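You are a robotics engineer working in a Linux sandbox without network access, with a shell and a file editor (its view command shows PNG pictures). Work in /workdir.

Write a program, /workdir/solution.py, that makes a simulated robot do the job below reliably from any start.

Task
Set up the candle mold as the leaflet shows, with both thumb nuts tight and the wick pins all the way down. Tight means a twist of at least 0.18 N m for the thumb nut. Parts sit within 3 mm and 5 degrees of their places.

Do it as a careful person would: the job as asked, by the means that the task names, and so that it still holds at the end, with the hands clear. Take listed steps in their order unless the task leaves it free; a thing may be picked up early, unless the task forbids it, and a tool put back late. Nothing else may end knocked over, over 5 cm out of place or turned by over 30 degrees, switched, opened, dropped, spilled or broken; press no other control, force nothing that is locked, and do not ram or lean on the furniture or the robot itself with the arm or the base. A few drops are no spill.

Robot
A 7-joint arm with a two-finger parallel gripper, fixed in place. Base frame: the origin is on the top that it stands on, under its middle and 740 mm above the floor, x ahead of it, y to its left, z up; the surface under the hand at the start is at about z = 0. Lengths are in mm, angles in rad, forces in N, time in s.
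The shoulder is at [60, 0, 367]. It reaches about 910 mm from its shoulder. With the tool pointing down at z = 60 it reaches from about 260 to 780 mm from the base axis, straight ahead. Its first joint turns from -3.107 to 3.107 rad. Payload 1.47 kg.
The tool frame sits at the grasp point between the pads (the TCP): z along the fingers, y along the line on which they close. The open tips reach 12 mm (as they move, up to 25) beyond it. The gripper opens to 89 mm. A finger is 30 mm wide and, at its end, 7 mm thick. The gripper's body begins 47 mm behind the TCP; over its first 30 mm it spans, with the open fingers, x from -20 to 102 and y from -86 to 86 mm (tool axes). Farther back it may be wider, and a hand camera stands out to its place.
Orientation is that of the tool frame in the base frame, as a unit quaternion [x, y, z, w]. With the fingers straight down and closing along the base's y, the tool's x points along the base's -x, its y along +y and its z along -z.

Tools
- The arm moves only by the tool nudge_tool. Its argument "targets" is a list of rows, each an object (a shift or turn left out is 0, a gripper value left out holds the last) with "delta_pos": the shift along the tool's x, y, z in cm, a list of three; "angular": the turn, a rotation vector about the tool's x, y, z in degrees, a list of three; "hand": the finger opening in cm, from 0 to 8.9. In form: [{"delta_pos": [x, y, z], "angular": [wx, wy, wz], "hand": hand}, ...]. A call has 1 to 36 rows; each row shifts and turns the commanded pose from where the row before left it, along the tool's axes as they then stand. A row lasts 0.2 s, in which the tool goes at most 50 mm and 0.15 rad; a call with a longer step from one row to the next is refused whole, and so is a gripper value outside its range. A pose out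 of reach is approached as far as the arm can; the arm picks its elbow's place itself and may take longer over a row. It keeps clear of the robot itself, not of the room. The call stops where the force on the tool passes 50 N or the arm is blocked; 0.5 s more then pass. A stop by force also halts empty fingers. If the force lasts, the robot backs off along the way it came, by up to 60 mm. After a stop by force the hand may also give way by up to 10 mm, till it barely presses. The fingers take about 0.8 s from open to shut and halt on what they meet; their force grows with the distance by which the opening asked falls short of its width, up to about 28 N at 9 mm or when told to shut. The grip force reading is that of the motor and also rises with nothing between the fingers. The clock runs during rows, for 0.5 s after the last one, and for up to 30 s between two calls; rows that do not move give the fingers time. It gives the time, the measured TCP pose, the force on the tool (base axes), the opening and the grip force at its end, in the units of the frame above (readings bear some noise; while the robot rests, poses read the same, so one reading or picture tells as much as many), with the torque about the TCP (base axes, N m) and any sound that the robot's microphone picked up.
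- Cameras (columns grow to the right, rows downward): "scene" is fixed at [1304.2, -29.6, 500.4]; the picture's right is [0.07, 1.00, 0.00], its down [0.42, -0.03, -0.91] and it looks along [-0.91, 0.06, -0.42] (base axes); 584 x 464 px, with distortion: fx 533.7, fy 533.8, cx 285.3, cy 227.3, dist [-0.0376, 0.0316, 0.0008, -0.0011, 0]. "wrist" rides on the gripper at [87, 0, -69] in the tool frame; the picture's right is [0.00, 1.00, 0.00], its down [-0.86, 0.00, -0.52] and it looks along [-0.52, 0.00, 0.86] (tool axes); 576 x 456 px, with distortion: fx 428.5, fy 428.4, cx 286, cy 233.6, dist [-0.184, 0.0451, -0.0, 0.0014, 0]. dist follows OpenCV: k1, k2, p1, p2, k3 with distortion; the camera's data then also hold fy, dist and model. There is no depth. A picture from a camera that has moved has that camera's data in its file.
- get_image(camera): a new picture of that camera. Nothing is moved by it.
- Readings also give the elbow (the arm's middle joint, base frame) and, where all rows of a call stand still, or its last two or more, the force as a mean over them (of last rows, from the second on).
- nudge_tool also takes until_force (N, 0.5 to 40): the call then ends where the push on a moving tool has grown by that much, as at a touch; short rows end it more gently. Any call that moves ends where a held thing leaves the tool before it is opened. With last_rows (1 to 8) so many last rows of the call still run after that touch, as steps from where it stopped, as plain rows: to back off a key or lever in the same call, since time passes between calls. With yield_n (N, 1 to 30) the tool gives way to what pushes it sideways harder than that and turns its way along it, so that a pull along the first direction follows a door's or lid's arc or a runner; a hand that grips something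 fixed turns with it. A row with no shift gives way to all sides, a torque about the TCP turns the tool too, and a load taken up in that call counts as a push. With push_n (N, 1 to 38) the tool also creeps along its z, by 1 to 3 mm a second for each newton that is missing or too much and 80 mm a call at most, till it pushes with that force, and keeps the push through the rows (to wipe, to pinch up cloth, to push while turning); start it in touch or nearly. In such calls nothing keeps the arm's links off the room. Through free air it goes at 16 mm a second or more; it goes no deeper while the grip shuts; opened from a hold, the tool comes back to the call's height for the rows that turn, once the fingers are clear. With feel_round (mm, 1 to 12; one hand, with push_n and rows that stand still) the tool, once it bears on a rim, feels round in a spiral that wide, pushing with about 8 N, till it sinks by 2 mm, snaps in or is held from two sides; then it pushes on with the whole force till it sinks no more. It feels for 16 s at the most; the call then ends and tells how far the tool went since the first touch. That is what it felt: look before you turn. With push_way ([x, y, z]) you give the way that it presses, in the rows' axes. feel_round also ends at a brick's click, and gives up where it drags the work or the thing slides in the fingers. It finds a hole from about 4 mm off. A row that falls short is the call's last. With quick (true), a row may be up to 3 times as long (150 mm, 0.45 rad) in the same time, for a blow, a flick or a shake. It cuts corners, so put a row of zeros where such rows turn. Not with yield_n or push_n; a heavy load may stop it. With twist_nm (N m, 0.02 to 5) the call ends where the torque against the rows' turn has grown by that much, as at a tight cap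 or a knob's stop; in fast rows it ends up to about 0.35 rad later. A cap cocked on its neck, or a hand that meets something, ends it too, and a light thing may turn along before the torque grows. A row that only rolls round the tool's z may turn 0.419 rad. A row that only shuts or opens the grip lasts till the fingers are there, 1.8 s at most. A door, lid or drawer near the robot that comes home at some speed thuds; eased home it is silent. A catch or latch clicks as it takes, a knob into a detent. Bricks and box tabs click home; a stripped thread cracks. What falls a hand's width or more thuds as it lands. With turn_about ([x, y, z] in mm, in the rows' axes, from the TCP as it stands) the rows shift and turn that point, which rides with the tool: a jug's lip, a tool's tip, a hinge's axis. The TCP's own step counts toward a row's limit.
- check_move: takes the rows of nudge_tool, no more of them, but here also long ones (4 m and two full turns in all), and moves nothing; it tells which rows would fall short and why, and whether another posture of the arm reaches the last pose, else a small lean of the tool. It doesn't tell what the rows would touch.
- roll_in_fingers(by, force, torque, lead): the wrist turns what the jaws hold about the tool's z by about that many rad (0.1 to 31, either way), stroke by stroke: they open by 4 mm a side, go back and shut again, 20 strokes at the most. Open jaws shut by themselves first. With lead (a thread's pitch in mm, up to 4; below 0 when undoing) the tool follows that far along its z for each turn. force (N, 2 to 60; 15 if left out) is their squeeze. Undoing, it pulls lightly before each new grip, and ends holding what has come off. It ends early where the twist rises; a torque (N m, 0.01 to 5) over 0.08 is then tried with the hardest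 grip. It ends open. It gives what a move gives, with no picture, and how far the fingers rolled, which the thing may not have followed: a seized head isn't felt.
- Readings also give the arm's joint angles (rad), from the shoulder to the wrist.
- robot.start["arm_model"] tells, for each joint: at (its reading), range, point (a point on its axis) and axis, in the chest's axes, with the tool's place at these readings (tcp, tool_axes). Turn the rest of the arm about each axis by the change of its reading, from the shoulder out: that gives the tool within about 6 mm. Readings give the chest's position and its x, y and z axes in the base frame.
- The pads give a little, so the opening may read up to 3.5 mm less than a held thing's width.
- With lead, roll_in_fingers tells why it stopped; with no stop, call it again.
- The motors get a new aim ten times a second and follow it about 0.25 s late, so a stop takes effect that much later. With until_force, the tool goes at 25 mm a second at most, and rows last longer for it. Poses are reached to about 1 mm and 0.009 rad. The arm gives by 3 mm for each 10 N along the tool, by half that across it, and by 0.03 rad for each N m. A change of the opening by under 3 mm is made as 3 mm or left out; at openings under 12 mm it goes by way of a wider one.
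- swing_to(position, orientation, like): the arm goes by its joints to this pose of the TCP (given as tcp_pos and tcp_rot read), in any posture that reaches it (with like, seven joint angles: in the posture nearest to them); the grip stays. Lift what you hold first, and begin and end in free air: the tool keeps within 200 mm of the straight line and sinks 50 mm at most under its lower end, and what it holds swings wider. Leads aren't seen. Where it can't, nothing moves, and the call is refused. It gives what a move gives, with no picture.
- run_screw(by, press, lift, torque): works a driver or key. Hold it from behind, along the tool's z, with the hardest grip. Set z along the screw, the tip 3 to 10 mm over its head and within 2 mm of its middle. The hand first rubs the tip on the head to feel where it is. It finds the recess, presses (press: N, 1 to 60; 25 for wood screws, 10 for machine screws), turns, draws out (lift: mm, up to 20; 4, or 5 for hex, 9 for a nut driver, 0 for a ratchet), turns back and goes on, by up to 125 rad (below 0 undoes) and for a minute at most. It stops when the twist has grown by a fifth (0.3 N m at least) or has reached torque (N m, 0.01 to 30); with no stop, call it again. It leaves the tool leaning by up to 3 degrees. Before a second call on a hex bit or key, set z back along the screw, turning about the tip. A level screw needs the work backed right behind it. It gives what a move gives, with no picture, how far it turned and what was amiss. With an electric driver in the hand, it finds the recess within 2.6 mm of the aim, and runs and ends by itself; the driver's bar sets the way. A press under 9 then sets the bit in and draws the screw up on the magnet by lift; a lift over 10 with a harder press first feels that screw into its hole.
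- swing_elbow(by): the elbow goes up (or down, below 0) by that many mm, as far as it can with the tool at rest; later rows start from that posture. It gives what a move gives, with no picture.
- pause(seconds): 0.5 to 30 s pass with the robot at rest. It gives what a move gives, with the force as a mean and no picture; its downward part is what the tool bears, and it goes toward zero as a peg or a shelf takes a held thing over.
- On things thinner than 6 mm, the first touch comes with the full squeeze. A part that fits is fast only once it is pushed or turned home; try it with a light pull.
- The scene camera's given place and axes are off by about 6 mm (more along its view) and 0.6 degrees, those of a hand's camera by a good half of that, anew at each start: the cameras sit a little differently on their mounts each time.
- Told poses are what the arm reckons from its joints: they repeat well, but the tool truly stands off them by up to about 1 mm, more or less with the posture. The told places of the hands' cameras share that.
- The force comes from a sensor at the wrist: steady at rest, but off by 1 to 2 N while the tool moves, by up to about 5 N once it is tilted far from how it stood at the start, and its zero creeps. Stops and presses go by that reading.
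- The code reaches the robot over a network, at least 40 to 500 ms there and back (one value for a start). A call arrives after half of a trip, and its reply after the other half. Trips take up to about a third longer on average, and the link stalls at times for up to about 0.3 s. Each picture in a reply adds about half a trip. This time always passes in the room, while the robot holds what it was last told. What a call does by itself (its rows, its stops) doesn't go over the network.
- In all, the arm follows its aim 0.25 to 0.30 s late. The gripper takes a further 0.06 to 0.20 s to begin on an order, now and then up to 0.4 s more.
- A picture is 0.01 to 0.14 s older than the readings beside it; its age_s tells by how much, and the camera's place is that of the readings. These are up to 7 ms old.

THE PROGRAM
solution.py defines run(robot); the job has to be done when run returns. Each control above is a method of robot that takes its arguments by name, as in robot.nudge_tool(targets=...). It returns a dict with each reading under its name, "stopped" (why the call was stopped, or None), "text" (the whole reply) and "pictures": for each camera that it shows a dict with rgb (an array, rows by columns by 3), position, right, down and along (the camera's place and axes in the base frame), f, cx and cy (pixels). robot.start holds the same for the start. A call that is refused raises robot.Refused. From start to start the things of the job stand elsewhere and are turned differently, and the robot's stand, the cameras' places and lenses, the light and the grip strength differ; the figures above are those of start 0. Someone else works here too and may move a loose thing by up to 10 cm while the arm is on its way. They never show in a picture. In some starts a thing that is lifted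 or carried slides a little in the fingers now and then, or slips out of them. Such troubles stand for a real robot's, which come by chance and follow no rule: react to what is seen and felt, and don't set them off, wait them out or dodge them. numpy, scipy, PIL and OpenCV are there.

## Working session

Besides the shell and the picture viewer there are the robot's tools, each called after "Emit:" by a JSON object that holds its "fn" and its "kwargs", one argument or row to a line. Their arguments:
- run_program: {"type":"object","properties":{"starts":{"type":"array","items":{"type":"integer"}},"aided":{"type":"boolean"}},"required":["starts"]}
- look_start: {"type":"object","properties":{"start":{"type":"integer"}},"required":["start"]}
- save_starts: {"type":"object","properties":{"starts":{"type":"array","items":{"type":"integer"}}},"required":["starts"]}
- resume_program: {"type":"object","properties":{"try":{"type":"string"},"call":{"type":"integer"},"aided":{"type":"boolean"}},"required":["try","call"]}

Start 0 reads:
time_s: 0.0
tcp_pos: [459.1, -59.9, 351.3]
tcp_rot: [-0.001, 1.0, 0.0, 0.0]
ft_force: [0.0, 0.0, 0.0]
ft_torque: [0.0, 0.0, 0.0]
grip_width: 88.8
gripper_force: 0.0
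joint angles: [-1.684, -0.911, 1.134, 2.152, 0.801, 1.513, 2.318]
elbow: [131.9, 210.8, 564.0]
chest position: [-0.1, -0.0, 366.9]
chest axes: [[1.0, -0.0002, 0.0], [0.0002, 1.0, 0.0], [0.0, 0.0, 1.0]]
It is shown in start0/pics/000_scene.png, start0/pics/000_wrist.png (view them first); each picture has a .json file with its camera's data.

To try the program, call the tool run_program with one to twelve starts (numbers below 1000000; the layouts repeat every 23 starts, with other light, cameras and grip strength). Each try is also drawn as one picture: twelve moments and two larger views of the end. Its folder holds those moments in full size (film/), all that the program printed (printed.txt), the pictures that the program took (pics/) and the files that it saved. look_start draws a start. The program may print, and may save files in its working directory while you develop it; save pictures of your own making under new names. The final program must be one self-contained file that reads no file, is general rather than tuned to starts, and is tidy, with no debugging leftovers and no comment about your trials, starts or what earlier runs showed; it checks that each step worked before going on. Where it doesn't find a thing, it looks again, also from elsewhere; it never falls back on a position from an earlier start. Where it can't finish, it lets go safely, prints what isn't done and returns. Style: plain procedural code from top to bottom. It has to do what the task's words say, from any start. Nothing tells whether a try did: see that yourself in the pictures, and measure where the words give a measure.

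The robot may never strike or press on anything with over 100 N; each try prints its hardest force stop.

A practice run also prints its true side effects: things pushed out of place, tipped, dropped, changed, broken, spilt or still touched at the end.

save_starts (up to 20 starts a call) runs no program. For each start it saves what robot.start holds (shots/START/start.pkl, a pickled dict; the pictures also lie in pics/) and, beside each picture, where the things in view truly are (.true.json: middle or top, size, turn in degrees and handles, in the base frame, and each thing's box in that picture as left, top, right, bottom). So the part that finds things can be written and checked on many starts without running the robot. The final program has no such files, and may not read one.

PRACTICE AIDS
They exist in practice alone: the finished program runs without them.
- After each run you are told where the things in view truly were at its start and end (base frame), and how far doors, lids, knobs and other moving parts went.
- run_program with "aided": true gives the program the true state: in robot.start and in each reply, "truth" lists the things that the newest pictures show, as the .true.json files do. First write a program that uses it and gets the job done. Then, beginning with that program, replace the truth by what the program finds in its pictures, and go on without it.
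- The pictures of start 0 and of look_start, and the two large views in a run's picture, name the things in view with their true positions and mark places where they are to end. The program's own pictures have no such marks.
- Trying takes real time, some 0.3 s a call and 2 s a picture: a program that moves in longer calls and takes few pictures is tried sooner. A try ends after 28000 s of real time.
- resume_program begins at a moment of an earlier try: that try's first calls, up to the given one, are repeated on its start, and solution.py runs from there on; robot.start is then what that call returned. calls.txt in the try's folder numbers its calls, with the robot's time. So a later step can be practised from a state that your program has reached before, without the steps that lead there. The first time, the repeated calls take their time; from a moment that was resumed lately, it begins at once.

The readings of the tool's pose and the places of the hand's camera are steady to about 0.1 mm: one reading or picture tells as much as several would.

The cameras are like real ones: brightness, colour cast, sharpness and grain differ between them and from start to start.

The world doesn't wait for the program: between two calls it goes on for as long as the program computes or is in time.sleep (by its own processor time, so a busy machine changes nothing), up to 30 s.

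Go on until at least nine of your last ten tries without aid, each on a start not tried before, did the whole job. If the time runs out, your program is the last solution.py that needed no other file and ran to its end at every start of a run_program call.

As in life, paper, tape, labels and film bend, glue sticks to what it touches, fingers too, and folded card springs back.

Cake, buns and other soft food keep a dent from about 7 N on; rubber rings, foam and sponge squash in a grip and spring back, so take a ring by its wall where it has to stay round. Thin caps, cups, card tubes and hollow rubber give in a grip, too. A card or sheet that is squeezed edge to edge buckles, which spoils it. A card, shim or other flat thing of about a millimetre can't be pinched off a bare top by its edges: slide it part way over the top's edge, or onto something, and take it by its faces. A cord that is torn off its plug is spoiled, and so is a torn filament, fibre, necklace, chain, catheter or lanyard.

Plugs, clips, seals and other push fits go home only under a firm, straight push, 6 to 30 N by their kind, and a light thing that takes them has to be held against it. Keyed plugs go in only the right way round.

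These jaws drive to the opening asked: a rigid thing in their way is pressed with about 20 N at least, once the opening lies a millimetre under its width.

```bash
cd /workdir && ls -laR . | head -50 && cat start0/pics/*.json && nproc && free -g
```

```text
.:
total 16
drwxr-xr-x  4 agent agent 4096 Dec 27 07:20 .
drwxr-xr-x 22 root  root  4096 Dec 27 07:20 ..
drwxr-xr-x  2 agent agent 4096 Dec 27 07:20 pics
drwxr-xr-x  3 agent agent 4096 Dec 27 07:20 start0

./pics:
total 8
drwxr-xr-x 2 agent agent 4096 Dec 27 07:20 .
drwxr-xr-x 4 agent agent 4096 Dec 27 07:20 ..

./start0:
total 12
drwxr-xr-x 3 agent agent 4096 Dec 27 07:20 .
drwxr-xr-x 4 agent agent 4096 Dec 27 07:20 ..
drwxr-xr-x 2 agent agent 4096 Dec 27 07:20 pics

./start0/pics:
total 744
drwxr-xr-x 2 agent agent   4096 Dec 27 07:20 .
drwxr-xr-x 3 agent agent   4096 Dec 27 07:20 ..
-rw-r--r-- 1 agent agent    274 Jan  1  1970 000_scene.json
-rw-r--r-- 1 agent agent 426776 Jan  1  1970 000_scene.png
-rw-r--r-- 1 agent agent    269 Jan  1  1970 000_wrist.json
-rw-r--r-- 1 agent agent 311355 Jan  1  1970 000_wrist.png
{"position": [1304.2, -29.6, 500.4], "right": [0.0669, 0.9978, 0.0], "down": [0.4188, -0.0281, -0.9077], "along": [-0.9056, 0.0607, -0.4197], "f": 533.7, "cx": 285.3, "cy": 227.3, "fy": 533.8, "dist": [-0.0376, 0.0316, 0.0008, -0.0011, 0], "model": "radial", "age_s": 0.122}{"position": [372.0, -60.7, 421.3], "right": [-0.0012, 1.0, -0.0011], "down": [0.8562, 0.0015, 0.5167], "along": [0.5167, -0.0003, -0.8562], "f": 428.5, "cx": 286.0, "cy": 233.6, "fy": 428.4, "dist": [-0.184, 0.0451, -0.0, 0.0014, 0], "model": "radial", "age_s": 0.025}2
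               total        used        free      shared  buff/cache   available
Mem:               3           0           3           0           0           3
Swap:              0           0           0
```

View /workdir/start0/pics/000_scene.png

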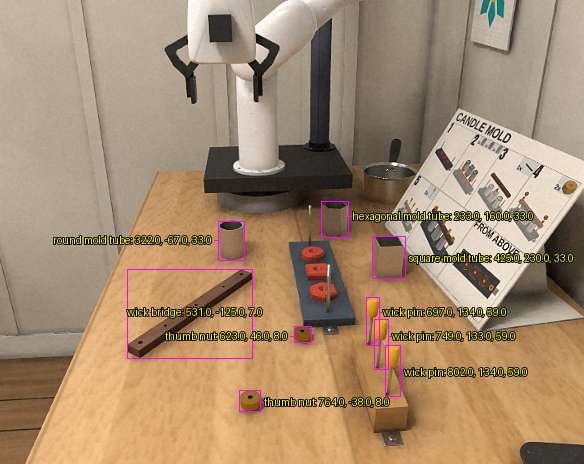

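View /workdir/start0/pics/000_wrist.png

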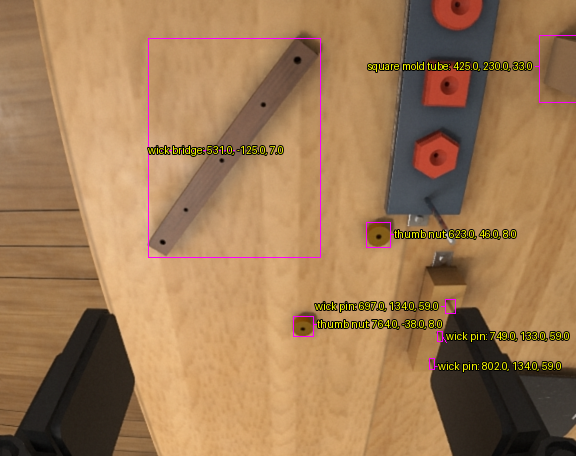

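Emit:
{"fn": "save_starts", "kwargs": {
  "starts": [0,1,2,3,4,5,6,7,8,9,10,11,12,13,14,15,16,17,18,19]
}}

```text
shots/0: start.pkl, pics/000_scene.true.json, pics/000_wrist.true.json
shots/1: start.pkl, pics/000_scene.true.json, pics/000_wrist.true.json
shots/2: start.pkl, pics/000_scene.true.json, pics/000_wrist.true.json
shots/3: start.pkl, pics/000_scene.true.json, pics/000_wrist.true.json
shots/4: start.pkl, pics/000_scene.true.json, pics/000_wrist.true.json
shots/5: start.pkl, pics/000_scene.true.json, pics/000_wrist.true.json
shots/6: start.pkl, pics/000_scene.true.json, pics/000_wrist.true.json
shots/7: start.pkl, pics/000_scene.true.json, pics/000_wrist.true.json
shots/8: start.pkl, pics/000_scene.true.json, pics/000_wrist.true.json
shots/9: start.pkl, pics/000_scene.true.json, pics/000_wrist.true.json
shots/10: start.pkl, pics/000_scene.true.json, pics/000_wrist.true.json
shots/11: start.pkl, pics/000_scene.true.json, pics/000_wrist.true.json
shots/12: start.pkl, pics/000_scene.true.json, pics/000_wrist.true.json
shots/13: start.pkl, pics/000_scene.true.json, pics/000_wrist.true.json
shots/14: start.pkl, pics/000_scene.true.json, pics/000_wrist.true.json
shots/15: start.pkl, pics/000_scene.true.json, pics/000_wrist.true.json
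shots/16: start.pkl, pics/000_scene.true.json, pics/000_wrist.true.json
shots/17: start.pkl, pics/000_scene.true.json, pics/000_wrist.true.json
shots/18: start.pkl, pics/000_scene.true.json, pics/000_wrist.true.json
shots/19: start.pkl, pics/000_scene.true.json, pics/000_wrist.true.json
```

Emit:
{"fn": "look_start", "kwargs": {
  "start": 1
}}

```text
time_s: 0.0
tcp_pos: [418.8, 106.6, 383.1]
tcp_rot: [0.001, 1.0, -0.002, -0.001]
ft_force: [0.0, 0.0, 0.0]
ft_torque: [0.0, 0.0, 0.0]
grip_width: 88.8
gripper_force: 0.0
joint angles: [1.548, -0.73, -0.949, 2.19, -0.578, 1.457, -2.321]
elbow: [99.1, -173.0, 606.0]
chest position: [0.0, -0.0, 367.2]
chest axes: [[1.0, 0.0, 0.0], [0.0, 1.0, 0.0], [0.0, 0.0, 1.0]]
pictures: runs/002_start1/pics/000_scene.png, runs/002_start1/pics/000_wrist.png
```

```bash
cd /workdir && ls -R shots/0 runs && cat shots/0/pics/000_scene.true.json && echo && cat shots/0/pics/000_wrist.true.json && python3 -c "
import pickle
d=pickle.load(open('shots/0/start.pkl','rb'))
for k,v in d.items():
    if k=='pictures':
        for c,p in v.items():
            print(c,{a:(b if a!='rgb' else b.shape) for a,b in p.items()})
    else: print(k,v)
"; python3 -c "
import cv2,scipy,numpy,sys;print(cv2.__version__,scipy.__version__,numpy.__version__,sys.version)"; pip list 2>/dev/null
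```

```text
runs:
002_start1

runs/002_start1:
pics

runs/002_start1/pics:
000_scene.json
000_scene.png
000_wrist.json
000_wrist.png

shots/0:
pics
start.pkl

shots/0/pics:
000_scene.json
000_scene.png
000_scene.true.json
000_wrist.json
000_wrist.png
000_wrist.true.json
{"time_s": 0.0, "things": [{"name": "round mold tube", "centre": [322.0, -67.0, 33.0], "size": [50.0, 50.0, 66.0], "yaw": -163.0, "tilt": 0, "foot_top_z": [0.0, 66.0], "box": [218, 221, 244, 260]}, {"name": "square mold tube", "centre": [425.0, 230.0, 33.0], "size": [47.0, 47.0, 66.0], "yaw": 89.0, "tilt": 0, "foot_top_z": [0.0, 66.0], "box": [372, 236, 405, 278]}, {"name": "hexagonal mold tube", "centre": [233.0, 160.0, 33.0], "size": [57.0, 49.0, 66.0], "yaw": 136.0, "tilt": 0, "foot_top_z": [0.0, 66.0], "box": [321, 201, 348, 237]}, {"name": "wick bridge", "centre": [531.0, -125.0, 7.0], "size": [280.0, 26.0, 14.0], "yaw": 142.0, "tilt": 0, "foot_top_z": [0.0, 14.0], "box": [127, 269, 252, 358]}, {"name": "wick pin", "centre": [697.0, 134.0, 59.0], "size": [16.0, 16.0, 105.0], "yaw": 0.0, "tilt": 2, "foot_top_z": [6.0, 112.0], "box": [366, 297, 379, 345]}, {"name": "wick pin", "centre": [749.0, 133.0, 59.0], "size": [16.0, 16.0, 105.0], "yaw": 0.0, "tilt": 1, "foot_top_z": [6.0, 111.0], "box": [374, 319, 388, 369]}, {"name": "wick pin", "centre": [802.0, 134.0, 59.0], "size": [16.0, 16.0, 105.0], "yaw": 0.0, "tilt": 1, "foot_top_z": [6.0, 111.0], "box": [385, 345, 400, 396]}, {"name": "thumb nut", "centre": [764.0, -38.0, 8.0], "size": [27.0, 27.0, 15.0], "yaw": 48.0, "tilt": 0, "foot_top_z": [0.0, 15.0], "box": [239, 390, 260, 411]}, {"name": "thumb nut", "centre": [623.0, 46.0, 8.0], "size": [27.0, 27.0, 15.0], "yaw": -53.0, "tilt": 0, "foot_top_z": [0.0, 15.0], "box": [294, 326, 311, 342]}]}
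{"time_s": 0.0, "things": [{"name": "round mold tube", "centre": [322.0, -67.0, 33.0], "size": [50.0, 50.0, 66.0], "yaw": -163.0, "tilt": 0, "foot_top_z": [0.0, 66.0]}, {"name": "square mold tube", "centre": [425.0, 230.0, 33.0], "size": [47.0, 47.0, 66.0], "yaw": 89.0, "tilt": 0, "foot_top_z": [0.0, 66.0], "box": [539, 35, 595, 102]}, {"name": "hexagonal mold tube", "centre": [233.0, 160.0, 33.0], "size": [57.0, 49.0, 66.0], "yaw": 136.0, "tilt": 0, "foot_top_z": [0.0, 66.0]}, {"name": "wick bridge", "centre": [531.0, -125.0, 7.0], "size": [280.0, 26.0, 14.0], "yaw": 142.0, "tilt": 0, "foot_top_z": [0.0, 14.0], "box": [148, 38, 320, 257]}, {"name": "wick pin", "centre": [697.0, 134.0, 59.0], "size": [16.0, 16.0, 105.0], "yaw": 0.0, "tilt": 2, "foot_top_z": [6.0, 112.0], "box": [445, 299, 455, 313]}, {"name": "wick pin", "centre": [749.0, 133.0, 59.0], "size": [16.0, 16.0, 105.0], "yaw": 0.0, "tilt": 1, "foot_top_z": [6.0, 111.0], "box": [437, 331, 442, 341]}, {"name": "wick pin", "centre": [802.0, 134.0, 59.0], "size": [16.0, 16.0, 105.0], "yaw": 0.0, "tilt": 1, "foot_top_z": [6.0, 111.0], "box": [429, 358, 434, 369]}, {"name": "thumb nut", "centre": [764.0, -38.0, 8.0], "size": [27.0, 27.0, 15.0], "yaw": 48.0, "tilt": 0, "foot_top_z": [0.0, 15.0], "box": [293, 316, 313, 336]}, {"name": "thumb nut", "centre": [623.0, 46.0, 8.0], "size": [27.0, 27.0, 15.0], "yaw": -53.0, "tilt": 0, "foot_top_z": [0.0, 15.0], "box": [366, 222, 390, 247]}]}stopped None
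text time_s: 0.0
tcp_pos: [459.1, -59.9, 351.3]
tcp_rot: [-0.001, 1.0, 0.0, 0.0]
ft_force: [0.0, 0.0, 0.0]
ft_torque: [0.0, 0.0, 0.0]
grip_width: 88.8
gripper_force: 0.0
joint angles: [-1.684, -0.911, 1.134, 2.152, 0.801, 1.513, 2.318]
elbow: [131.9, 210.8, 564.0]
chest position: [-0.1, -0.0, 366.9]
chest axes: [[1.0, -0.0002, 0.0], [0.0002, 1.0, 0.0], [0.0, 0.0, 1.0]]
time_s 0.0
tcp_pos [459.1, -59.9, 351.3]
tcp_rot [-0.001, 1.0, 0.0, 0.0]
ft_force [0.0, 0.0, 0.0]
ft_torque [0.0, 0.0, 0.0]
grip_width 88.8
gripper_force 0.0
joint angles [-1.684, -0.911, 1.134, 2.152, 0.801, 1.513, 2.318]
elbow [131.9, 210.8, 564.0]
chest position [-0.1, -0.0, 366.9]
chest axes [[1.0, -0.0002, 0.0], [0.0002, 1.0, 0.0], [0.0, 0.0, 1.0]]
scene {'position': array([1304.2,  -29.6,  500.4]), 'right': array([0.0669, 0.9978, 0.    ]), 'down': array([ 0.4188, -0.0281, -0.9077]), 'along': array([-0.9056,  0.0607, -0.4197]), 'f': 533.7, 'cx': 285.3, 'cy': 227.3, 'fy': 533.8, 'dist': array([-0.0376,  0.0316,  0.0008, -0.0011,  0.    ]), 'model': 'radial', 'age_s': 0.122, 'rgb': (464, 584, 3)}
wrist {'position': array([372. , -60.7, 421.3]), 'right': array([-0.0012,  1.    , -0.0011]), 'down': array([0.8562, 0.0015, 0.5167]), 'along': array([ 5.167e-01, -3.000e-04, -8.562e-01]), 'f': 428.5, 'cx': 286.0, 'cy': 233.6, 'fy': 428.4, 'dist': array([-0.184 ,  0.0451, -0.    ,  0.0014,  0.    ]), 'model': 'radial', 'age_s': 0.025, 'rgb': (456, 576, 3)}
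arm_model {'at': [-1.68477, -0.91089, 1.13534, 2.15217, 0.80041, 1.5125, 2.31745], 'range': [[-3.05433, 3.05433], [-2.02458, 2.05949], [-3.05433, 3.05433], [-0.05236, 3.15905], [-3.05433, 3.05433], [-1.65806, 3.10669], [-3.05433, 3.05433]], 'point': [[60.0, 0.0, 0.0], [60.0, 0.0, 0.0], [86.3, 230.0, 179.7], [132.1, 211.1, 197.2], [407.5, -4.1, 231.1], [407.5, -4.1, 231.1], [459.2, -59.8, 134.2]], 'axis': [[0.0, 0.0, 1.0], [0.9935, -0.1137, 0.0], [0.0898, 0.7849, 0.6131], [0.4823, 0.5043, -0.7163], [0.679, -0.7319, -0.0582], [0.7331, 0.6801, 0.0002], [0.0002, 0.0, -1.0]], 'slides': [False, False, False, False, False, False, False], 'tcp': [459.2, -59.8, -15.6], 'tool_axes': [[-1.0, -0.0012, -0.0002], [-0.0012, 1.0, 0.0], [0.0002, 0.0, -1.0]]}
4.12.0 1.16.1 2.3.5 3.13.15 (main, Aug  5 2026, 12:25:43) [GCC 15.3.0]
```

View /workdir/runs/002_start1/pics/000_scene.png

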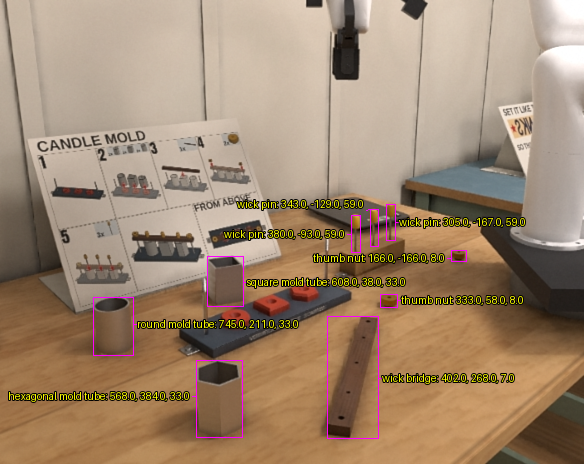

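View /workdir/runs/002_start1/pics/000_wrist.png

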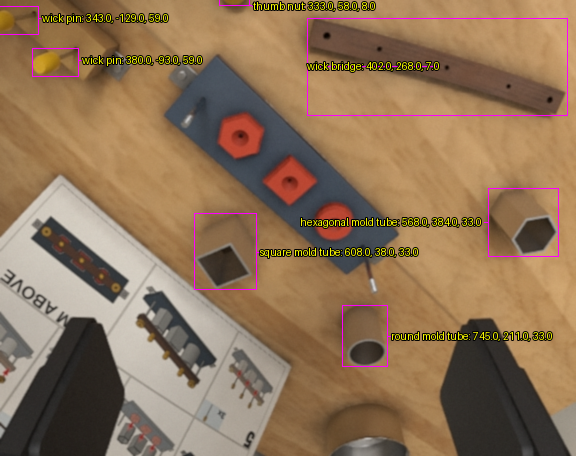

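Emit:
{"fn": "save_starts", "kwargs": {
  "starts": [20,21,22,23,24,25,26,27,28,29,30,31,32,33,34,35,36,37,38,39]
}}

```text
shots/20: start.pkl, pics/000_scene.true.json, pics/000_wrist.true.json
shots/21: start.pkl, pics/000_scene.true.json, pics/000_wrist.true.json
shots/22: start.pkl, pics/000_scene.true.json, pics/000_wrist.true.json
shots/23: start.pkl, pics/000_scene.true.json, pics/000_wrist.true.json
shots/24: start.pkl, pics/000_scene.true.json, pics/000_wrist.true.json
shots/25: start.pkl, pics/000_scene.true.json, pics/000_wrist.true.json
shots/26: start.pkl, pics/000_scene.true.json, pics/000_wrist.true.json
shots/27: start.pkl, pics/000_scene.true.json, pics/000_wrist.true.json
shots/28: start.pkl, pics/000_scene.true.json, pics/000_wrist.true.json
shots/29: start.pkl, pics/000_scene.true.json, pics/000_wrist.true.json
shots/30: start.pkl, pics/000_scene.true.json, pics/000_wrist.true.json
shots/31: start.pkl, pics/000_scene.true.json, pics/000_wrist.true.json
shots/32: start.pkl, pics/000_scene.true.json, pics/000_wrist.true.json
shots/33: start.pkl, pics/000_scene.true.json, pics/000_wrist.true.json
shots/34: start.pkl, pics/000_scene.true.json, pics/000_wrist.true.json
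shots/35: start.pkl, pics/000_scene.true.json, pics/000_wrist.true.json
shots/36: start.pkl, pics/000_scene.true.json, pics/000_wrist.true.json
shots/37: start.pkl, pics/000_scene.true.json, pics/000_wrist.true.json
shots/38: start.pkl, pics/000_scene.true.json, pics/000_wrist.true.json
shots/39: start.pkl, pics/000_scene.true.json, pics/000_wrist.true.json
```

```bash
cd /workdir && mkdir -p dev view && cat > dev/mont.py <<'E'
import pickle,numpy as np,cv2,sys
def load(s): return pickle.load(open(f'/workdir/shots/{s}/start.pkl','rb'))
def tile(ims,cols,w=584,h=464):
    rows=(len(ims)+cols-1)//cols
    M=np.zeros((rows*h,cols*w,3),np.uint8)
    for i,im in enumerate(ims):
        M[(i//cols)*h:(i//cols+1)*h,(i%cols)*w:(i%cols+1)*w]=cv2.resize(im,(w,h),interpolation=cv2.INTER_AREA)
    return M
if __name__=='__main__':
  for cam in ['scene','wrist']:
    for k,rg in enumerate([range(0,12),range(12,24)]):
        ims=[]
        for s in rg:
            im=load(s)['pictures'][cam]['rgb'][:,:,::-1].copy()
            cv2.putText(im,str(s),(5,25),0,0.9,(0,255,0),2)
            ims.append(im)
        cv2.imwrite(f'view/m_{cam}{k}.png',tile(ims,4,500,397))
E
python3 dev/mont.py
```

```text
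(no output)
```

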